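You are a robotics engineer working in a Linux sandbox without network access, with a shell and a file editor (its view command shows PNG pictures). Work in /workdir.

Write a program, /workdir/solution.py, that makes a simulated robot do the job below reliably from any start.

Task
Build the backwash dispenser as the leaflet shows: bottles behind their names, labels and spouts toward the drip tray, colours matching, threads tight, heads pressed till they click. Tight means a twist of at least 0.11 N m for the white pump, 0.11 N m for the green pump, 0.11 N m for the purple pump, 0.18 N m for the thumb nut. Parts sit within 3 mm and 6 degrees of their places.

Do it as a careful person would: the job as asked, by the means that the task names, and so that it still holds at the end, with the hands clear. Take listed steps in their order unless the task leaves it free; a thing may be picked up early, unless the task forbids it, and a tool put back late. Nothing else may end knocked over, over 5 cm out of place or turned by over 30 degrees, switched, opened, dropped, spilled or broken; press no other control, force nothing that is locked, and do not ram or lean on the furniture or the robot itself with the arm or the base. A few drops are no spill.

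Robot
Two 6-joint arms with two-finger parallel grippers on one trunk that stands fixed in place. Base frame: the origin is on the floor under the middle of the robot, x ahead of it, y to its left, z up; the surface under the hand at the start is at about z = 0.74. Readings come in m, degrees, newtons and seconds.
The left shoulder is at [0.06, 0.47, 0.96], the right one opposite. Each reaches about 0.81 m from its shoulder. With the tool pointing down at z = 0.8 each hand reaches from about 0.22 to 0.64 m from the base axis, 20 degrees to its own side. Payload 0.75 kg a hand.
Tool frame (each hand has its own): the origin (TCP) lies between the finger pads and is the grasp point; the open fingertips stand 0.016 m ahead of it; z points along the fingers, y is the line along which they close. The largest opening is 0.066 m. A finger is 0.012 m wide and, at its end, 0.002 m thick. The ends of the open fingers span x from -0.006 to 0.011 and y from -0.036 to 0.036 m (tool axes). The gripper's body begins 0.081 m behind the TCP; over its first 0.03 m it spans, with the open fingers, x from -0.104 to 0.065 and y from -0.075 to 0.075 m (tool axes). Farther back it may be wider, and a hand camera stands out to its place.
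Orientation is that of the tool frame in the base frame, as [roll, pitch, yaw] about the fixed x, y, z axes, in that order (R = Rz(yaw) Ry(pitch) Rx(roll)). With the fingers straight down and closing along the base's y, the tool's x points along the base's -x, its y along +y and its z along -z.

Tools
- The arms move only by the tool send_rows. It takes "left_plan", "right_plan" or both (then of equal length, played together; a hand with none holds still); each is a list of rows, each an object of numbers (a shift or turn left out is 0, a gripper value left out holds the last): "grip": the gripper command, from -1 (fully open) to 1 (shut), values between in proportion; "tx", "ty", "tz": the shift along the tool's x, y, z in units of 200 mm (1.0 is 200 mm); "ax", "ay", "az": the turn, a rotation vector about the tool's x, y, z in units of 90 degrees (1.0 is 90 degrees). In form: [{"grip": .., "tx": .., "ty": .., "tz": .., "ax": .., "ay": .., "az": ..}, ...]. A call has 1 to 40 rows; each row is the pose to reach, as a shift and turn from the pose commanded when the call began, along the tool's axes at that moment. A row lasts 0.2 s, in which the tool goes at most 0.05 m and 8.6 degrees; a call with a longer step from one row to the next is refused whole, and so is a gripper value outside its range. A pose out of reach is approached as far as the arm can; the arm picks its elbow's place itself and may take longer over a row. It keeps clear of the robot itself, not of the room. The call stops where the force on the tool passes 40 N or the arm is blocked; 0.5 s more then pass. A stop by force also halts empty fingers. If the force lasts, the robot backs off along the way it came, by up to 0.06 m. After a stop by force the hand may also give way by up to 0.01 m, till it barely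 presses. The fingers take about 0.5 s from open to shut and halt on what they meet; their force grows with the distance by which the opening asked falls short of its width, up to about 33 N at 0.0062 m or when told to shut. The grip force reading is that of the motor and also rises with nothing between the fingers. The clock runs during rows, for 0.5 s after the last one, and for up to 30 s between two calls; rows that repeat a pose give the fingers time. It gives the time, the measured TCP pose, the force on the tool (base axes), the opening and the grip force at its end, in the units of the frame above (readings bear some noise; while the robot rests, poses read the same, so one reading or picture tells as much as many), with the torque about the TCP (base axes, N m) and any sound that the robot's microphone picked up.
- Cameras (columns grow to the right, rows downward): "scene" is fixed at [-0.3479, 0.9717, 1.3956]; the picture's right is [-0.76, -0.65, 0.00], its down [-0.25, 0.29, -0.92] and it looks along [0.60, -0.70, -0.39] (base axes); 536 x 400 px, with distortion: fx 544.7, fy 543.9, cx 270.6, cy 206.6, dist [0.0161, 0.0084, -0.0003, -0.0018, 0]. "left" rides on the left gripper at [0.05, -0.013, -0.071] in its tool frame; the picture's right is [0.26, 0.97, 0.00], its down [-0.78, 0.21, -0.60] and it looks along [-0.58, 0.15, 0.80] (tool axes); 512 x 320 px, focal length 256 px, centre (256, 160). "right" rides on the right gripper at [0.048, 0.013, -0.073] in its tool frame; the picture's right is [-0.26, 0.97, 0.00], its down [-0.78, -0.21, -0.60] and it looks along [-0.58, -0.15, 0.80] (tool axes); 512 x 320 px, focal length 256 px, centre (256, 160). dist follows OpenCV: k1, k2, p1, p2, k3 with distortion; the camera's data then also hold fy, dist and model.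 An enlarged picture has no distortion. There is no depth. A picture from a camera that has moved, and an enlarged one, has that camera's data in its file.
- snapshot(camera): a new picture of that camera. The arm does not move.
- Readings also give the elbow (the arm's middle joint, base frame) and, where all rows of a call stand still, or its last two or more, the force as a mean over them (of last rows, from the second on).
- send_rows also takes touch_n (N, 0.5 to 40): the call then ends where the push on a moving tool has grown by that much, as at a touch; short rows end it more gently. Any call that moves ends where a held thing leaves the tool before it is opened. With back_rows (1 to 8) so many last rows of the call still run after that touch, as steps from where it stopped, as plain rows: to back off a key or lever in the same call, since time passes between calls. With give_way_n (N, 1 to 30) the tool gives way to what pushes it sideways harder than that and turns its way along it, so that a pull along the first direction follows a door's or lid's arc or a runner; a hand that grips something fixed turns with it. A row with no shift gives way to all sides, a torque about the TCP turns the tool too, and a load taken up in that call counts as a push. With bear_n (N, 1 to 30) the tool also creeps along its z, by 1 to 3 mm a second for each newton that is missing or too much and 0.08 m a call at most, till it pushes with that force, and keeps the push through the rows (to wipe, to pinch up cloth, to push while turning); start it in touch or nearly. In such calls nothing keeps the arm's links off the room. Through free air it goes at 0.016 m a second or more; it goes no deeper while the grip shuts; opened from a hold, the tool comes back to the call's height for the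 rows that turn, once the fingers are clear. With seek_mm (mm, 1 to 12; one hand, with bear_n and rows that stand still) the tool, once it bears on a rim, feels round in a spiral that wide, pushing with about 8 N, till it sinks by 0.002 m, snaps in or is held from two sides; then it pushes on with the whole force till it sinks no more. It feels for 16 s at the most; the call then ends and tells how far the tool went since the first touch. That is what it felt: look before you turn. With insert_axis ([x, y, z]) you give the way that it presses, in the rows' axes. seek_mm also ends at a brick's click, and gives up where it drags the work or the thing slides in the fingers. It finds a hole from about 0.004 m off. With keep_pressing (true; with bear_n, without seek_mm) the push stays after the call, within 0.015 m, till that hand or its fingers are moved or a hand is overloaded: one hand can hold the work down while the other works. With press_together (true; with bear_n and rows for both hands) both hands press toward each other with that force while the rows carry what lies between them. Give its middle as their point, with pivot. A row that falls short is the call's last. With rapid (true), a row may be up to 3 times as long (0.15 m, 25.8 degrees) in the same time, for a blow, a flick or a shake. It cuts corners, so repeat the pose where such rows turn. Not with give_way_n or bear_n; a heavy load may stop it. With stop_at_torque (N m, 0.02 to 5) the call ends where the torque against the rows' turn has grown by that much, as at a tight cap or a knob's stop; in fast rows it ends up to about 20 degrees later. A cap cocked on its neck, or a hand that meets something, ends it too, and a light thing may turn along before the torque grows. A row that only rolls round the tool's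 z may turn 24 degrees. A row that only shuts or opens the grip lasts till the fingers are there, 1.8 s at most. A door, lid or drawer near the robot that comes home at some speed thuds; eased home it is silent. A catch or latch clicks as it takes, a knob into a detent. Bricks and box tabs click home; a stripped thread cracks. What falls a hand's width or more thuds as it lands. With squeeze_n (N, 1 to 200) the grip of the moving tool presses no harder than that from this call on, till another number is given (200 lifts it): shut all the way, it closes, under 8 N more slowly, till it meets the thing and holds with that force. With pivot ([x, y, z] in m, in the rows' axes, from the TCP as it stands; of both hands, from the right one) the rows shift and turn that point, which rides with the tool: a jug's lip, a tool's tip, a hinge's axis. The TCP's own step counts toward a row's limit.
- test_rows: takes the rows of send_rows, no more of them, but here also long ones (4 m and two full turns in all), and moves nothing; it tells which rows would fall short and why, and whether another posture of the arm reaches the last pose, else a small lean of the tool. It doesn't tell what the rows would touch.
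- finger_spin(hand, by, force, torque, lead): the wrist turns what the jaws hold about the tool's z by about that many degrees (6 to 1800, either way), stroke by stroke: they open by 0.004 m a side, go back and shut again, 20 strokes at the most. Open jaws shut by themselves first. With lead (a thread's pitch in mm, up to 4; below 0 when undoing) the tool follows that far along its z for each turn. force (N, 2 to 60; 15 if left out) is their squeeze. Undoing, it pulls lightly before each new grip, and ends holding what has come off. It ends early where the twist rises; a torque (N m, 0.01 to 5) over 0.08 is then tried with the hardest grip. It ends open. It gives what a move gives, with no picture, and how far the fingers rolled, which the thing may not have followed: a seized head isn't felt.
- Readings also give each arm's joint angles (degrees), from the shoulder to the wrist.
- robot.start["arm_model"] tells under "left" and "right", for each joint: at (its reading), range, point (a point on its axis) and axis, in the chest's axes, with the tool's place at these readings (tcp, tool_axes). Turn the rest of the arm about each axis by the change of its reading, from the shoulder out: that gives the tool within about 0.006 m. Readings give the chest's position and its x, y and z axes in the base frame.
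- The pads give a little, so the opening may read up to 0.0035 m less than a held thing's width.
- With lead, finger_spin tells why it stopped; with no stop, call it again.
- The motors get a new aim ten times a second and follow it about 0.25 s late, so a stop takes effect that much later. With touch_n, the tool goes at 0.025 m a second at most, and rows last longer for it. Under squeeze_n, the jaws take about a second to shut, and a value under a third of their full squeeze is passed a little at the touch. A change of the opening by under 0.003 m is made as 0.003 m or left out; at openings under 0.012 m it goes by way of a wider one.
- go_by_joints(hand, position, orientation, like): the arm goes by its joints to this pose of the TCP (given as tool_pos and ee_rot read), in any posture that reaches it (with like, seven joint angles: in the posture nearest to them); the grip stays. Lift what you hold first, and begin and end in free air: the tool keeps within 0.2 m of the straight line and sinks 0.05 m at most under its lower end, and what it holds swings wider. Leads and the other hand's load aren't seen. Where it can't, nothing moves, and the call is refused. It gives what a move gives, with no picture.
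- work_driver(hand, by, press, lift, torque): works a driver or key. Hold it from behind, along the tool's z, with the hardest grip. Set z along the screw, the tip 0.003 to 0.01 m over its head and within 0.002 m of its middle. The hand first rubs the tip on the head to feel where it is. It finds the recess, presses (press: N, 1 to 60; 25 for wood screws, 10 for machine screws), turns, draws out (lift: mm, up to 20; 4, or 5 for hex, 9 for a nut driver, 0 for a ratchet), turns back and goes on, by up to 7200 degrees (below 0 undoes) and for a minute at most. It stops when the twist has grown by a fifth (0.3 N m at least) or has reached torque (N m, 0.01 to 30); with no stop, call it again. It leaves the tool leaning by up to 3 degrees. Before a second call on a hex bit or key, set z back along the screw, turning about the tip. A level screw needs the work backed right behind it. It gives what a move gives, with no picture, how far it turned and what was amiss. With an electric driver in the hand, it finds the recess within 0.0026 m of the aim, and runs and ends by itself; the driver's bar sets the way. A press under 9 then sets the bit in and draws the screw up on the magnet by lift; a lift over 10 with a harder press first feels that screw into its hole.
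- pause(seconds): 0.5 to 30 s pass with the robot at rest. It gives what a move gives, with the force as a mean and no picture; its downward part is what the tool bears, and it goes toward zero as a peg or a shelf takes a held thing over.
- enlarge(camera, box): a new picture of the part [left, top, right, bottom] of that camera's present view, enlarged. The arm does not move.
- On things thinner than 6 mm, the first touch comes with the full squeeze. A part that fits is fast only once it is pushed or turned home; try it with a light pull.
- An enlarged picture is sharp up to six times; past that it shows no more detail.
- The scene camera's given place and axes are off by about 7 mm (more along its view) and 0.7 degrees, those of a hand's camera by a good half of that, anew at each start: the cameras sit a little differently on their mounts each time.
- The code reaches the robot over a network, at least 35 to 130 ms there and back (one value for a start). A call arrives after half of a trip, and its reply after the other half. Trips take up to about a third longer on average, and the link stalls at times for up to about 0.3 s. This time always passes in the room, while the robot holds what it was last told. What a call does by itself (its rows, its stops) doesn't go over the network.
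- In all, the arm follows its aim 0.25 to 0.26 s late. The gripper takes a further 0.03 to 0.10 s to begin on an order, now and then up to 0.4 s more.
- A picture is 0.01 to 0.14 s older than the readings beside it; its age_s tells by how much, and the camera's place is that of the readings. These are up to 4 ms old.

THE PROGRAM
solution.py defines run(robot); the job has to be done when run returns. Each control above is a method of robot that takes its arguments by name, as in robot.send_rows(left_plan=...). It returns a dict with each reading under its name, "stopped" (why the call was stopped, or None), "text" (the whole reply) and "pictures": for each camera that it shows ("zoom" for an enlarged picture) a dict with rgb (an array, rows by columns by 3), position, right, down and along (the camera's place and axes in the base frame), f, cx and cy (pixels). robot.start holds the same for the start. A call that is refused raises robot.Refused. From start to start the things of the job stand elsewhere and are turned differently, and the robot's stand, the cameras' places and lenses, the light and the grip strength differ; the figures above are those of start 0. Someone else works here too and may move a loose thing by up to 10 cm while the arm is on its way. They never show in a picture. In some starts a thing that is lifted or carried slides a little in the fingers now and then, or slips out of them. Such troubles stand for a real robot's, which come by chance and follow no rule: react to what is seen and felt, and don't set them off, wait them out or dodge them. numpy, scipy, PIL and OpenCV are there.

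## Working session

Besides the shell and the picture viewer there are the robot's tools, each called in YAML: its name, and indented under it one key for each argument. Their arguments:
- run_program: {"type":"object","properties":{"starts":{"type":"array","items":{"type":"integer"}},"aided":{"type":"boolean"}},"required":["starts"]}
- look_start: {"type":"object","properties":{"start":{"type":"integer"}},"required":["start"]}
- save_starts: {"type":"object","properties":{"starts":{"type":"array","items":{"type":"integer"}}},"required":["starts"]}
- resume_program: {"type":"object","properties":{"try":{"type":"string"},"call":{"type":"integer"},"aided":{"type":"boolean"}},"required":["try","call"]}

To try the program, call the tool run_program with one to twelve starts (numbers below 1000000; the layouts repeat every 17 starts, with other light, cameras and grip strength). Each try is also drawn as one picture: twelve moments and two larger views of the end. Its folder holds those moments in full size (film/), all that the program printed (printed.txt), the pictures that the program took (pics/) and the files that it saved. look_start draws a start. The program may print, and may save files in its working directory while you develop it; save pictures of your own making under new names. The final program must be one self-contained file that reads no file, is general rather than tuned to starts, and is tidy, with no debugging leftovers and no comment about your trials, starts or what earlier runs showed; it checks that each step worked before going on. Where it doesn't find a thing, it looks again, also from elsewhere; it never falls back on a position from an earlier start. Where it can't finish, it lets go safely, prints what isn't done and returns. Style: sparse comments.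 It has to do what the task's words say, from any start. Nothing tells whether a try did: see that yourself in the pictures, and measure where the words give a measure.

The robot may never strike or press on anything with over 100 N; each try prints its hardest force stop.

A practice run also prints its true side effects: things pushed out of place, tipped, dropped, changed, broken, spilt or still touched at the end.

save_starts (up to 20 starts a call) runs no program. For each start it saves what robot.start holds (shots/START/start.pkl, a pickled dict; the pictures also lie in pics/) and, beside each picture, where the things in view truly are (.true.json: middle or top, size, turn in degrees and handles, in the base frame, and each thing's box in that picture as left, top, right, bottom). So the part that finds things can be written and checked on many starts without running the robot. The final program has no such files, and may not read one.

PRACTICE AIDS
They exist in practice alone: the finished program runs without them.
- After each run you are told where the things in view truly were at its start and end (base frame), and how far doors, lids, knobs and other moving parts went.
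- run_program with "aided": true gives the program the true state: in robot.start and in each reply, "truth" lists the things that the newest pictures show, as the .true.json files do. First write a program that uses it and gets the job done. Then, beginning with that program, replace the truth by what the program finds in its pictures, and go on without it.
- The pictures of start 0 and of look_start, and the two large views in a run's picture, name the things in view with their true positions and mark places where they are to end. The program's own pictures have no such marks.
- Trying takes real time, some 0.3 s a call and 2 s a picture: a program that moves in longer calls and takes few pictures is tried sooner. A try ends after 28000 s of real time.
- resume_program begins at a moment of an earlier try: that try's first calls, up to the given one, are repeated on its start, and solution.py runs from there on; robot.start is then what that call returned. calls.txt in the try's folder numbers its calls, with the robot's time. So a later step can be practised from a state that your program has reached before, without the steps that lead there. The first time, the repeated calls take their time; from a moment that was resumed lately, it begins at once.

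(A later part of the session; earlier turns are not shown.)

View /workdir/tmp/a.png

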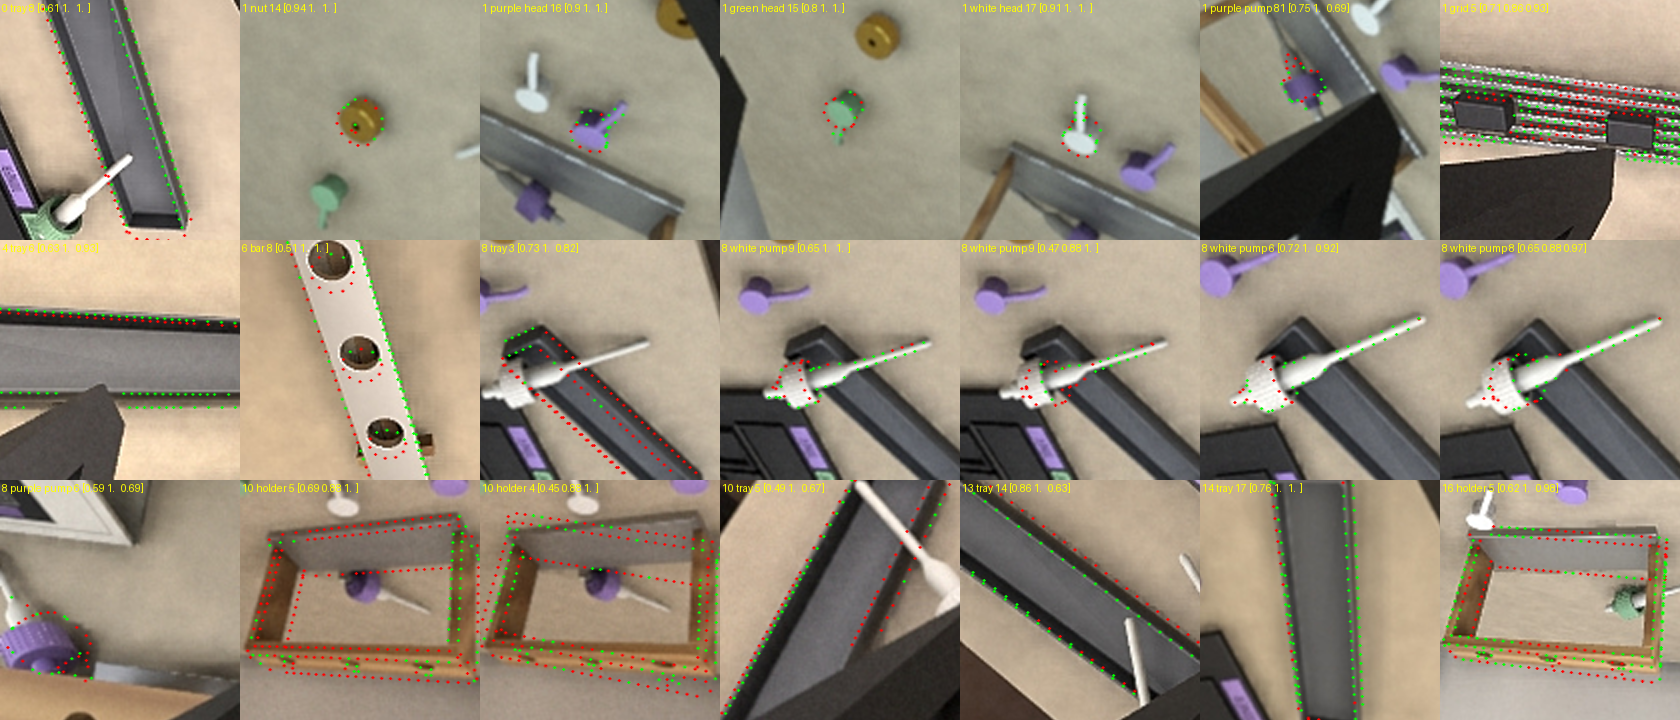

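```bash
cd /workdir && ls src tools exp && wc -l src/*.py
```

```text
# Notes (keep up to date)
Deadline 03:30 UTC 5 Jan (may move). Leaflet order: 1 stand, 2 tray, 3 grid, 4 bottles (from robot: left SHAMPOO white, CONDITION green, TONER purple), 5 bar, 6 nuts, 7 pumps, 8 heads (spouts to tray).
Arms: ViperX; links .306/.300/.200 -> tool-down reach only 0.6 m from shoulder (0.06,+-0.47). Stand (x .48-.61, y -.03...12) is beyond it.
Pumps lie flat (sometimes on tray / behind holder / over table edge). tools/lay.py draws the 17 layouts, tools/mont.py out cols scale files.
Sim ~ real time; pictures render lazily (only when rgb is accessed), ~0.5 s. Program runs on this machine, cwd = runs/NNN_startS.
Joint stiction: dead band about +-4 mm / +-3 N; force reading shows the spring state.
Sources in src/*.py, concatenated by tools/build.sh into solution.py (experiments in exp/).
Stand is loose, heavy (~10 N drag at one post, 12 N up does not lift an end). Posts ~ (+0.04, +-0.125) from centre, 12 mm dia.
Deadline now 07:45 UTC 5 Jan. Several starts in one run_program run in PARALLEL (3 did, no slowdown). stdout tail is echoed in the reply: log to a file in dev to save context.
runs/005_start{2,5,9}/p*.pkl = close-up pictures (dict rgb,position,right,down,along,f,cx,cy,truth,read) for measuring geometry. src/base0.py = throw-away experiment lib (fk/ik verified).
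exp:
dev.py
e1.py
e2.py
e3.py
e4.py
e5.py
e6.py

src:
a_math.py
b_shape.py
base0.py
c_models.py
d_fit.py
e_arm.py
f_plan.py
g_world.py
h_find.py

tools:
build.sh
common.py
data.py
fake.py
hands.pkl
lay.py
mont.py
par.pkl
plot.py
pm.py
pmodels.py
shapefit.py
v.py
vdata.py
views.pkl
viz.py
w.py
  118 src/a_math.py
  165 src/b_shape.py
  101 src/base0.py
  180 src/c_models.py
  276 src/d_fit.py
  241 src/e_arm.py
  202 src/f_plan.py
  142 src/g_world.py
  121 src/h_find.py
 1546 total
```

```bash
cd /workdir && cat src/a_math.py src/b_shape.py src/c_models.py
```

```text
"""Builds the backwash dispenser with two arms, guided by the hand cameras."""
import functools
import itertools

import cv2
import numpy as np
from scipy import ndimage
from scipy.optimize import least_squares
from scipy.spatial import ConvexHull
from scipy.spatial.transform import Rotation

MM = 0.001
DEG = np.pi / 180
TABLE = 0.74
EX, EY, EZ = np.eye(3)


# ---------------------------------------------------------------- poses

def rot(v):
    return cv2.Rodrigues(np.asarray(v, float))[0]


def rvec(R):
    v = np.array([R[2, 1] - R[1, 2], R[0, 2] - R[2, 0], R[1, 0] - R[0, 1]]) / 2
    s, c = np.sqrt(v @ v), (R[0, 0] + R[1, 1] + R[2, 2] - 1) / 2
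    if s < 1e-6:
        return v if c > 0 else Rotation.from_matrix(R[:3, :3]).as_rotvec()
    return v * np.arctan2(s, c) / s


def norm(v):
    return np.linalg.norm(v, axis=-1)


def unit(v):
    v = np.asarray(v, float)
    return v / (norm(v)[..., None] + 1e-12)


def frame(R=None, p=(0, 0, 0)):
    T = np.eye(4)
    if R is not None:
        T[:3, :3] = R[:3, :3]
    T[:3, 3] = p
    return T


def shift(x=0.0, y=0.0, z=0.0):
    return frame(None, (x, y, z))


def turn(axis, degrees):
    return frame(rot(np.asarray(axis, float) * degrees * DEG))


def flat(x, y, z, yaw):
    return frame(turn(EZ, yaw), (x, y, z))


def inv(T):
    return frame(T[:3, :3].T, -T[:3, :3].T @ T[:3, 3])


def apply(T, X):
    return np.asarray(X, float) @ T[:3, :3].T + T[:3, 3]


def twist(T):
    return np.r_[T[:3, 3], rvec(T)]


def untwist(d):
    return frame(rot(d[3:]), d[:3])


def wrap(a, period=360):
    return (a + period / 2) % period - period / 2


def heading(v):
    return np.arctan2(v[1], v[0]) / DEG


def yaw_of(T):
    return heading(T[:2, 0])


def angle(a, b):
    return np.arccos(np.clip(unit(a) @ unit(b), -1, 1)) / DEG


def align(a, b):
    """The smallest rotation that takes direction a to b."""
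    axis = np.cross(a, b)
    if norm(axis) < 1e-9:
        axis = np.cross(a, EX if abs(unit(a)[0]) < 0.9 else EY)
    return turn(unit(axis), angle(a, b))


def about(point, T):
    return shift(*point) @ T @ shift(*-np.asarray(point))


def between(A, B, s):
    R = A[:3, :3] @ rot(s * rvec(A[:3, :3].T @ B[:3, :3]))
    return frame(R, A[:3, 3] + s * (B[:3, 3] - A[:3, 3]))


def spread(mm, degrees):
    """A pose covariance from standard deviations."""
    return np.diag(np.r_[np.ones(3) * mm * MM, np.ones(3) * degrees * DEG] ** 2)


def reframe(T):
    """Maps a small motion given in the axes of T to the axes that T is given in."""
    return np.kron(np.eye(2), T[:3, :3])


# ---------------------------------------------------------------- shapes

OWN, WHITE, GREEN, PURPLE, BRASS, WOOD, AMBER, DARK, BARE = 0, 1, 2, 4, 8, 16, 32, 64, 128
TINTS = dict(white=WHITE, green=GREEN, purple=PURPLE)


class Shape:
    """Convex solids (to hide and to hit), edges (to fit) and coloured spots (to recognise), given in mm.

    An edge has an outer side, a rounding radius and a polarity (1: brighter outside).
    """

    def __init__(self):
        self.hulls, self.rows, self.spots, self.tints = [], [], np.zeros((0, 3)), np.zeros(0, int)

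    def paint(self, tint, x, y, z):
        X = np.array(list(itertools.product(*map(np.atleast_1d, (x, y, z))))) * MM
        self.spots, self.tints = np.r_[self.spots, X], np.r_[self.tints, [tint] * len(X)]

    def hull(self, points):
        self.hulls.append(np.array(points, float) * MM)

    def box(self, x, y, z):
        self.hull(list(itertools.product(x, y, z)))

    def rod(self, a, b, ra, rb=None, outline=1.0, pol=0):
        rb = ra if rb is None else rb
        a, b = np.array(a, float), np.array(b, float)
        t = np.arange(12) * np.pi / 6
        rim = apply(align(EZ, b - a), np.c_[np.cos(t), np.sin(t), 0 * t])
        self.hull(np.r_[a + ra * rim, b + rb * rim])
        for side in (1, -1) if outline else ():
            self.edge(a, b, (0, 0, 0), (side * ra, side * rb), pol, outline)

    def drum(self, z0, z1, r0, r1=None, at=(0, 0), **kw):
        self.rod((*at, z0), (*at, z1), r0, r1, **kw)

    def curve(self, points, tangents, out, radius, pol, weight):
        n = len(points)
        one = np.ones((n, 1))
        self.rows.append(np.c_[points * MM, unit(tangents) * one, out * one, radius * MM * np.ones(n),
                               pol * one, weight * one, np.arange(n) - n // 2, len(self.rows) * one])

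    def count(self, length):
        return max(2, int(length + 0.5))

    def edge(self, a, b, out, radius=0.0, pol=0, weight=1.0):
        a, b = np.array(a, float), np.array(b, float)
        n = self.count(norm(b - a))
        s = (np.arange(n) + 0.5) / n
        self.curve(a + s[:, None] * (b - a), b - a, np.array(out), np.interp(s, (0, 1), np.ones(2) * radius),
                   pol, weight)

    def ring(self, z, r, at=(0, 0), up=0.0, radius=0.0, pol=0, weight=1.0):
        n = self.count(2 * np.pi * r)
        t = np.arange(n) * 2 * np.pi / n
        out = np.c_[np.cos(t), np.sin(t), 0 * t]
        self.curve((r - radius) * out + (*at, z - radius * np.sign(up)), np.cross(EZ, out), out + up * EZ,
                   radius, pol, weight)

    def rect(self, x, y, z, up=0.0, radius=0.0, pol=0, weight=1.0, trim=0.5):
        z = z - radius * np.sign(up)
        for i, s in enumerate((-1, 1)):
            u, v = x[i] - s * radius, y[i] - s * radius
            self.edge((u, y[0] + trim, z), (u, y[1] - trim, z), (s, 0, up), radius, pol, weight)
            self.edge((x[0] + trim, v, z), (x[1] - trim, v, z), (0, s, up), radius, pol, weight)

    def uprights(self, x, y, z, radius=0.0, pol=0, weight=1.0):
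        for (u, a), (v, b) in itertools.product(zip(x, (-1, 1)), zip(y, (-1, 1))):
            u, v = u - a * radius, v - b * radius
            self.edge((u, v, z[0]), (u, v, z[1]), (a, b, 0), radius, pol, weight)

    def block(self, x, y, z, radius=0.0, pol=0, weight=1.0, foot=0.5):
        self.box(x, y, z)
        self.rect(x, y, z[1], 1, radius, pol, weight, radius + 0.5)
        self.uprights(x, y, (z[0] + radius, z[1] - radius), radius, pol, weight)
        if foot:
            self.rect(x, y, z[0], -1, radius, pol, weight * foot, radius + 0.5)

    def walls(self, x, y, z, thick):
        X, Y = (x[0] - thick, x[1] + thick), (y[0] - thick, y[1] + thick)
        for i in (0, 1):
            self.box((x[i], X[i]), Y, z)
            self.box(X, (y[i], Y[i]), z)
        return X, Y

    def done(self):
        planes = [np.unique(ConvexHull(h).equations.round(6), axis=0) for h in self.hulls]
        self.planes = np.vstack(planes).astype(np.float32)
        self.starts = np.cumsum([0] + [len(p) for p in planes[:-1]])
        self.corners = np.vstack(self.hulls)
        self.lo, self.hi = self.corners.min(0), self.corners.max(0)
        self.middle = (self.lo + self.hi) / 2
        self.radius = norm(self.corners - self.middle).max()
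        self.edges = np.vstack(self.rows) if self.rows else np.zeros((0, 14))
        return self

    def points(self):
        step, out = np.clip(self.radius / 12, 4 * MM, 20 * MM), []
        for hull in self.hulls:
            X = []
            for a, b, c in hull[ConvexHull(hull).simplices]:
                n = int(2 * norm(np.array([a - b, b - c, c - a])).max() / step) + 1
                i, j = np.tril_indices(n + 1)
                X.append(a + np.outer(i / n, b - a) + np.outer(j / n, c - b))
            X = np.vstack(X)
            X = X[np.argsort(-norm((X - hull.mean(0)) / np.ptp(hull, axis=0)))]
            out.append(X[np.unique(np.round(X / step), axis=0, return_index=True)[1]])
        return np.vstack(out)

    def distance(self, X):
        """A lower bound on each point's distance to the shape; negative inside."""
        d = X.astype(np.float32) @ self.planes[:, :3].T + self.planes[:, 3]
        return np.maximum.reduceat(d, self.starts, axis=1).min(1)

    def hides(self, eye, X, grow):
        """Whether the shape, grown by some length, lies between the eye and each point."""
        a = self.planes[:, :3] @ eye.astype(np.float32) + self.planes[:, 3] - np.float32(grow)
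        b = (X - eye).astype(np.float32) @ self.planes[:, :3].T + np.float32(1e-12)
        t = -a / b
        enter = np.maximum.reduceat(np.where(b < 0, t, 0), self.starts, axis=1)
        leave = np.minimum.reduceat(np.where(b > 0, t, 1), self.starts, axis=1)
        return (np.maximum(enter, 0) < np.minimum(leave, 1)).any(1)


def pm(half, middle=0.0):
    return middle - half, middle + half


class Node:
    """A pose relative to a parent, with a shape if it is a body."""

    def __init__(self, rel, parent=None, shape=None):
        self.rel, self.parent, self.shape, self.colour = rel, parent, shape, None

    @property
    def T(self):
        return self.rel if self.parent is None else self.parent.T @ self.rel

    @T.setter
    def T(self, T):
        self.rel = T if self.parent is None else inv(self.parent.T) @ T

    @property
    def p(self):
        return self.T[:3, 3]

    @property
    def middle(self):
        return apply(self.T, self.shape.middle)

    @property
    def tints(self):
        return np.where(self.shape.tints == OWN, TINTS.get(self.colour, 0), self.shape.tints)

    def attach(self, parent):
        T = self.T
        self.parent = parent
        self.T = T

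    def chain(self):
        return [self] + (self.parent.chain() if self.parent else [])



# ---------------------------------------------------------------- the parts and the hand (mm)
# The stand's x points away from the robot, its y to the left. Labels and spouts face -x.

PLATE, ROW, PITCH, POST, TRAY_X = 8.0, 36.0, 70.0, 128.0, -24.0
BAR_Z, STUD_TOP, NECK_TOP = 104.5, 128.0, 132.0


def built(build, *args):
    s = Shape()
    build(s, *args)
    return s.done()


def stand_shape(s):
    s.block(pm(76), pm(146), (0, 8.3), 0.8, pol=1)
    pockets = [(pm(24, TRAY_X), pm(107), 11.7)]
    for y in (-PITCH, 0, PITCH):
        s.rect((-72.5, -55.7), pm(31.5, y), 8.5, pol=-1)
        pockets.append((pm(27.25, ROW), pm(27.25, y), 16.6))
    for x, y, z in pockets:
        s.rect(x, y, z, weight=0.3)
        s.rect(*s.walls(x, y, (PLATE, z), 2.6), z, weight=0.3)
    for y in (-POST, POST):
        s.drum(PLATE, BAR_Z, 6.3, at=(ROW, y))
        s.ring(BAR_Z, 6.3, (ROW, y), 1)
        s.drum(BAR_Z, STUD_TOP - 1.5, 2.7, at=(ROW, y))
        s.ring(STUD_TOP, 2.6, (ROW, y), 1, 1.5)


def bottle_shape(s, label):
    s.paint(AMBER, (-14, 0, 14), (-14, 0, 14), 90)
    s.hull([(a * x, b * y, z) for a in (-1, 1) for b in (-1, 1) for w, z in ((26, 0), (26, 92), (22, 96))
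            for x, y in ((w, w - 4), (w - 4, w))])
    s.uprights(pm(26.05), pm(26.05), (3, 92), 8.8)
    s.rect(pm(26), pm(26), 0, -1, 3.2, trim=6)
    s.rect(pm(26), pm(26), 94.2, 1, 3.2, trim=6)
    s.drum(96, 124, 12.3)
    s.ring(124, 12.3, up=1)
    s.ring(124, 8.8, pol=1)
    for k, z in ((-1, 17.5), (1, 77.8)) if label else ():
        s.edge((-26, k * 18.3, 17.5), (-26, k * 18.3, 77.8), (0, k, 0), pol=-1)
        s.edge((-26, -18, z), (-26, 18, z), (0, 0, k), pol=-1)


def bar_shape(s):
    s.paint(WHITE, pm(11), (-115, -95, -35, 35, 95, 115), 7)
    s.block(pm(21), pm(144), (0, 8))
    for y, r in ((-PITCH, 13.3), (0, 13.3), (PITCH, 13.3), (-POST, 3.4), (POST, 3.4)):
        s.ring(8, r, (0, y))


def tray_shape(s):
    s.paint(DARK, pm(12), (-90, -45, 0, 45, 90), 9)
    s.box(pm(23), pm(105), (0, 2.5))
    s.walls(pm(20.5), pm(102.5), (0, 18), 2.5)
    s.rect(pm(23.2), pm(105.1), 18, 1, 2.4, 1, trim=3)
    s.rect(pm(23.2), pm(105.1), 0, -1, 2.4, 1, 0.5, 3)
    s.rect(pm(20.5), pm(102.4), 17.7, weight=0.3)


def grid_shape(s):
    s.paint(DARK, 0, (-39, -31, 31, 39), 23)
    s.paint(WHITE | DARK, pm(10), (-90, -65, 0, 65, 90), 10)
    s.box(pm(19), pm(101), (0, 12))
    s.rect(pm(19), pm(101), 11.9, 1)
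    for y in (-35, 35):
        s.block(pm(7.1), pm(12, y), (12, 30), 3, pol=1, weight=2, foot=0.3)
    for x in (-14, -7, 0, 7, 14):
        s.rect(pm(2, x), pm(98), 11.9, weight=0.15)


def nut_shape(s):
    s.paint(BRASS, pm(6), pm(6), 11)
    s.drum(4.6, 16.5, 13.7)
    s.drum(0, 4.6, 8, outline=0)
    s.ring(17, 13.7, up=1, radius=1.5)
    s.ring(4.6, 13.7, up=-1, weight=0.7)
    s.ring(17, 3.1, weight=2)
    s.ring(0, 3.1, weight=2)
    s.ring(0, 8, up=-1)


def head_shape(s):
    s.paint(OWN, pm(5), pm(5), 12)
    s.paint(OWN, (-22, -33), 0, 15)
    s.drum(14, 19, 12.8)
    s.drum(0, 14, 10.9)
    s.ring(19, 12.8, up=1, radius=1.4)
    s.ring(14, 12.8, up=-1, weight=0.4)
    s.ring(0, 10.9, up=-1)
    s.rod((-12.5, 0, 15.1), (-39, 0, 15.1), 3.05)
    s.rod((-39, 0, 15.1), (-44.5, 0, 11.5), 3.05)


def pump_shape(s):
    s.paint(OWN, pm(7), pm(7), 11)
    s.paint(WHITE, 0, 0, (-15, -25, -55, -80))
    s.drum(0, 19, 16.7)
    s.ring(19.4, 16.7, up=1, radius=1.1)
    s.ring(0, 16.7, up=-1)
    s.drum(19.4, 29.3, 6.8)
    s.ring(29.3, 6.8, up=1)
    s.drum(29.3, 39.7, 4.1)
    s.ring(40.1, 4.1, up=1, radius=0.7)
    s.drum(-24, 0, 7.55)
    s.drum(-36, -24, 2.7, 7.55)
    s.drum(-98, -36, 2.7)
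    s.ring(-99, 2.7, up=-1, radius=1.5)


def holder_shape(s):
    s.paint(WOOD, pm(11), pm(31), 109)
    s.paint(WOOD, 0, pm(91), (35, 80))
    s.block(pm(35), pm(95), (0, 9.3), weight=0.6)
    s.block(pm(21.8), pm(94.3), (105.2, 113))
    for y in (pm(3.7, -90.6), pm(3.7, 90.6)):
        s.box(pm(21.8), y, (9.3, 105.2))
        s.uprights(pm(21.8), y, (9.3, 105.2))
    for y in (-62, 0, 62):
        s.ring(113, 8.3, (0, y))


def rest_shape(s):
    s.box(pm(8), pm(105), (0, 12))
    for y in (-99, 99):
        s.box(pm(30), pm(6, y), (0, 14))


def leaflet_shape(s):
    s.paint(WHITE, 8, (-190, -15, 20, 190), 14)
    s.hull([(x, y, z) for y in pm(210) for x, z in ((0, 0), (193, 0), (153, 265))])
    up = apply(turn(EY, -60), EX)
    for across, along, pol in ((pm(210), (0, 306), -1), ((-168, -35), (12, 79), 1)):
        for k, y, v in zip((-1, 1), across, along):
            s.edge(y * EY + along[0] * up, y * EY + along[1] * up, k * EY, pol=pol)
            s.edge(across[0] * EY + v * up, across[1] * EY + v * up, k * up, pol=pol)


@functools.lru_cache
def finger_shape(gap, grow=0.0):
    s = Shape()
    for k in (1, -1):
        def slab(x, y, z):
            return [(u + a, k * (gap / 2 + v + b), z) for u, a in zip(x, pm(grow)) for v, b in zip(y, pm(grow))]
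        tip, root = slab((-0.7, 9.1), (0, 2.1), 15.6 + grow), slab((-20.9, 20.3), (5.6, 26.4), -40)
        s.hull(tip + root)
        s.hull(root + slab((-30, 31), (5.6, 29), -48) + slab((-30, 31), (5.6, 29), -60))
        s.edge(tip[0], tip[2], (0, -k, 1), pol=1, weight=2)
        s.edge(tip[0], root[0], (-1, -k, 0), pol=1)
        s.edge(tip[3], root[3], (1, k, 0), pol=1)
    return s.done()


@functools.lru_cache
def hand_shape(gap, side):
    """The hand for clearance checks, with its body some mm too large."""
    s = Shape()
    s.hulls = list(finger_shape(gap).hulls)
    s.box(pm(28), pm(80), (-105, -66))
    s.hull([(x, y, z) for y in pm(28) for x, z in ((-30, -150), (-30, -100), (-109, -80), (-109, -140))])
    s.box((30, 68), pm(18, -13 * side), (-105, -69))
    s.box(pm(38), pm(42), (-235, -100))
    return s.done()


SHAPES = dict(stand=built(stand_shape), tray=built(tray_shape), grid=built(grid_shape), bar=built(bar_shape),
              bottle=built(bottle_shape, True), blank=built(bottle_shape, False), nut=built(nut_shape),
              pump=built(pump_shape), head=built(head_shape), holder=built(holder_shape),
              names=built(Shape.box, (-72, -56), pm(102), (8, 8.5)), rest=built(rest_shape), leaflet=built(leaflet_shape))


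class Part(Node):
    def __init__(self, kind, T, colour=None):
        super().__init__(T, None, SHAPES[kind])
        self.kind, self.colour = kind, colour

    def __repr__(self):
        return f'{self.colour} {self.kind}' if self.colour else self.kind
```

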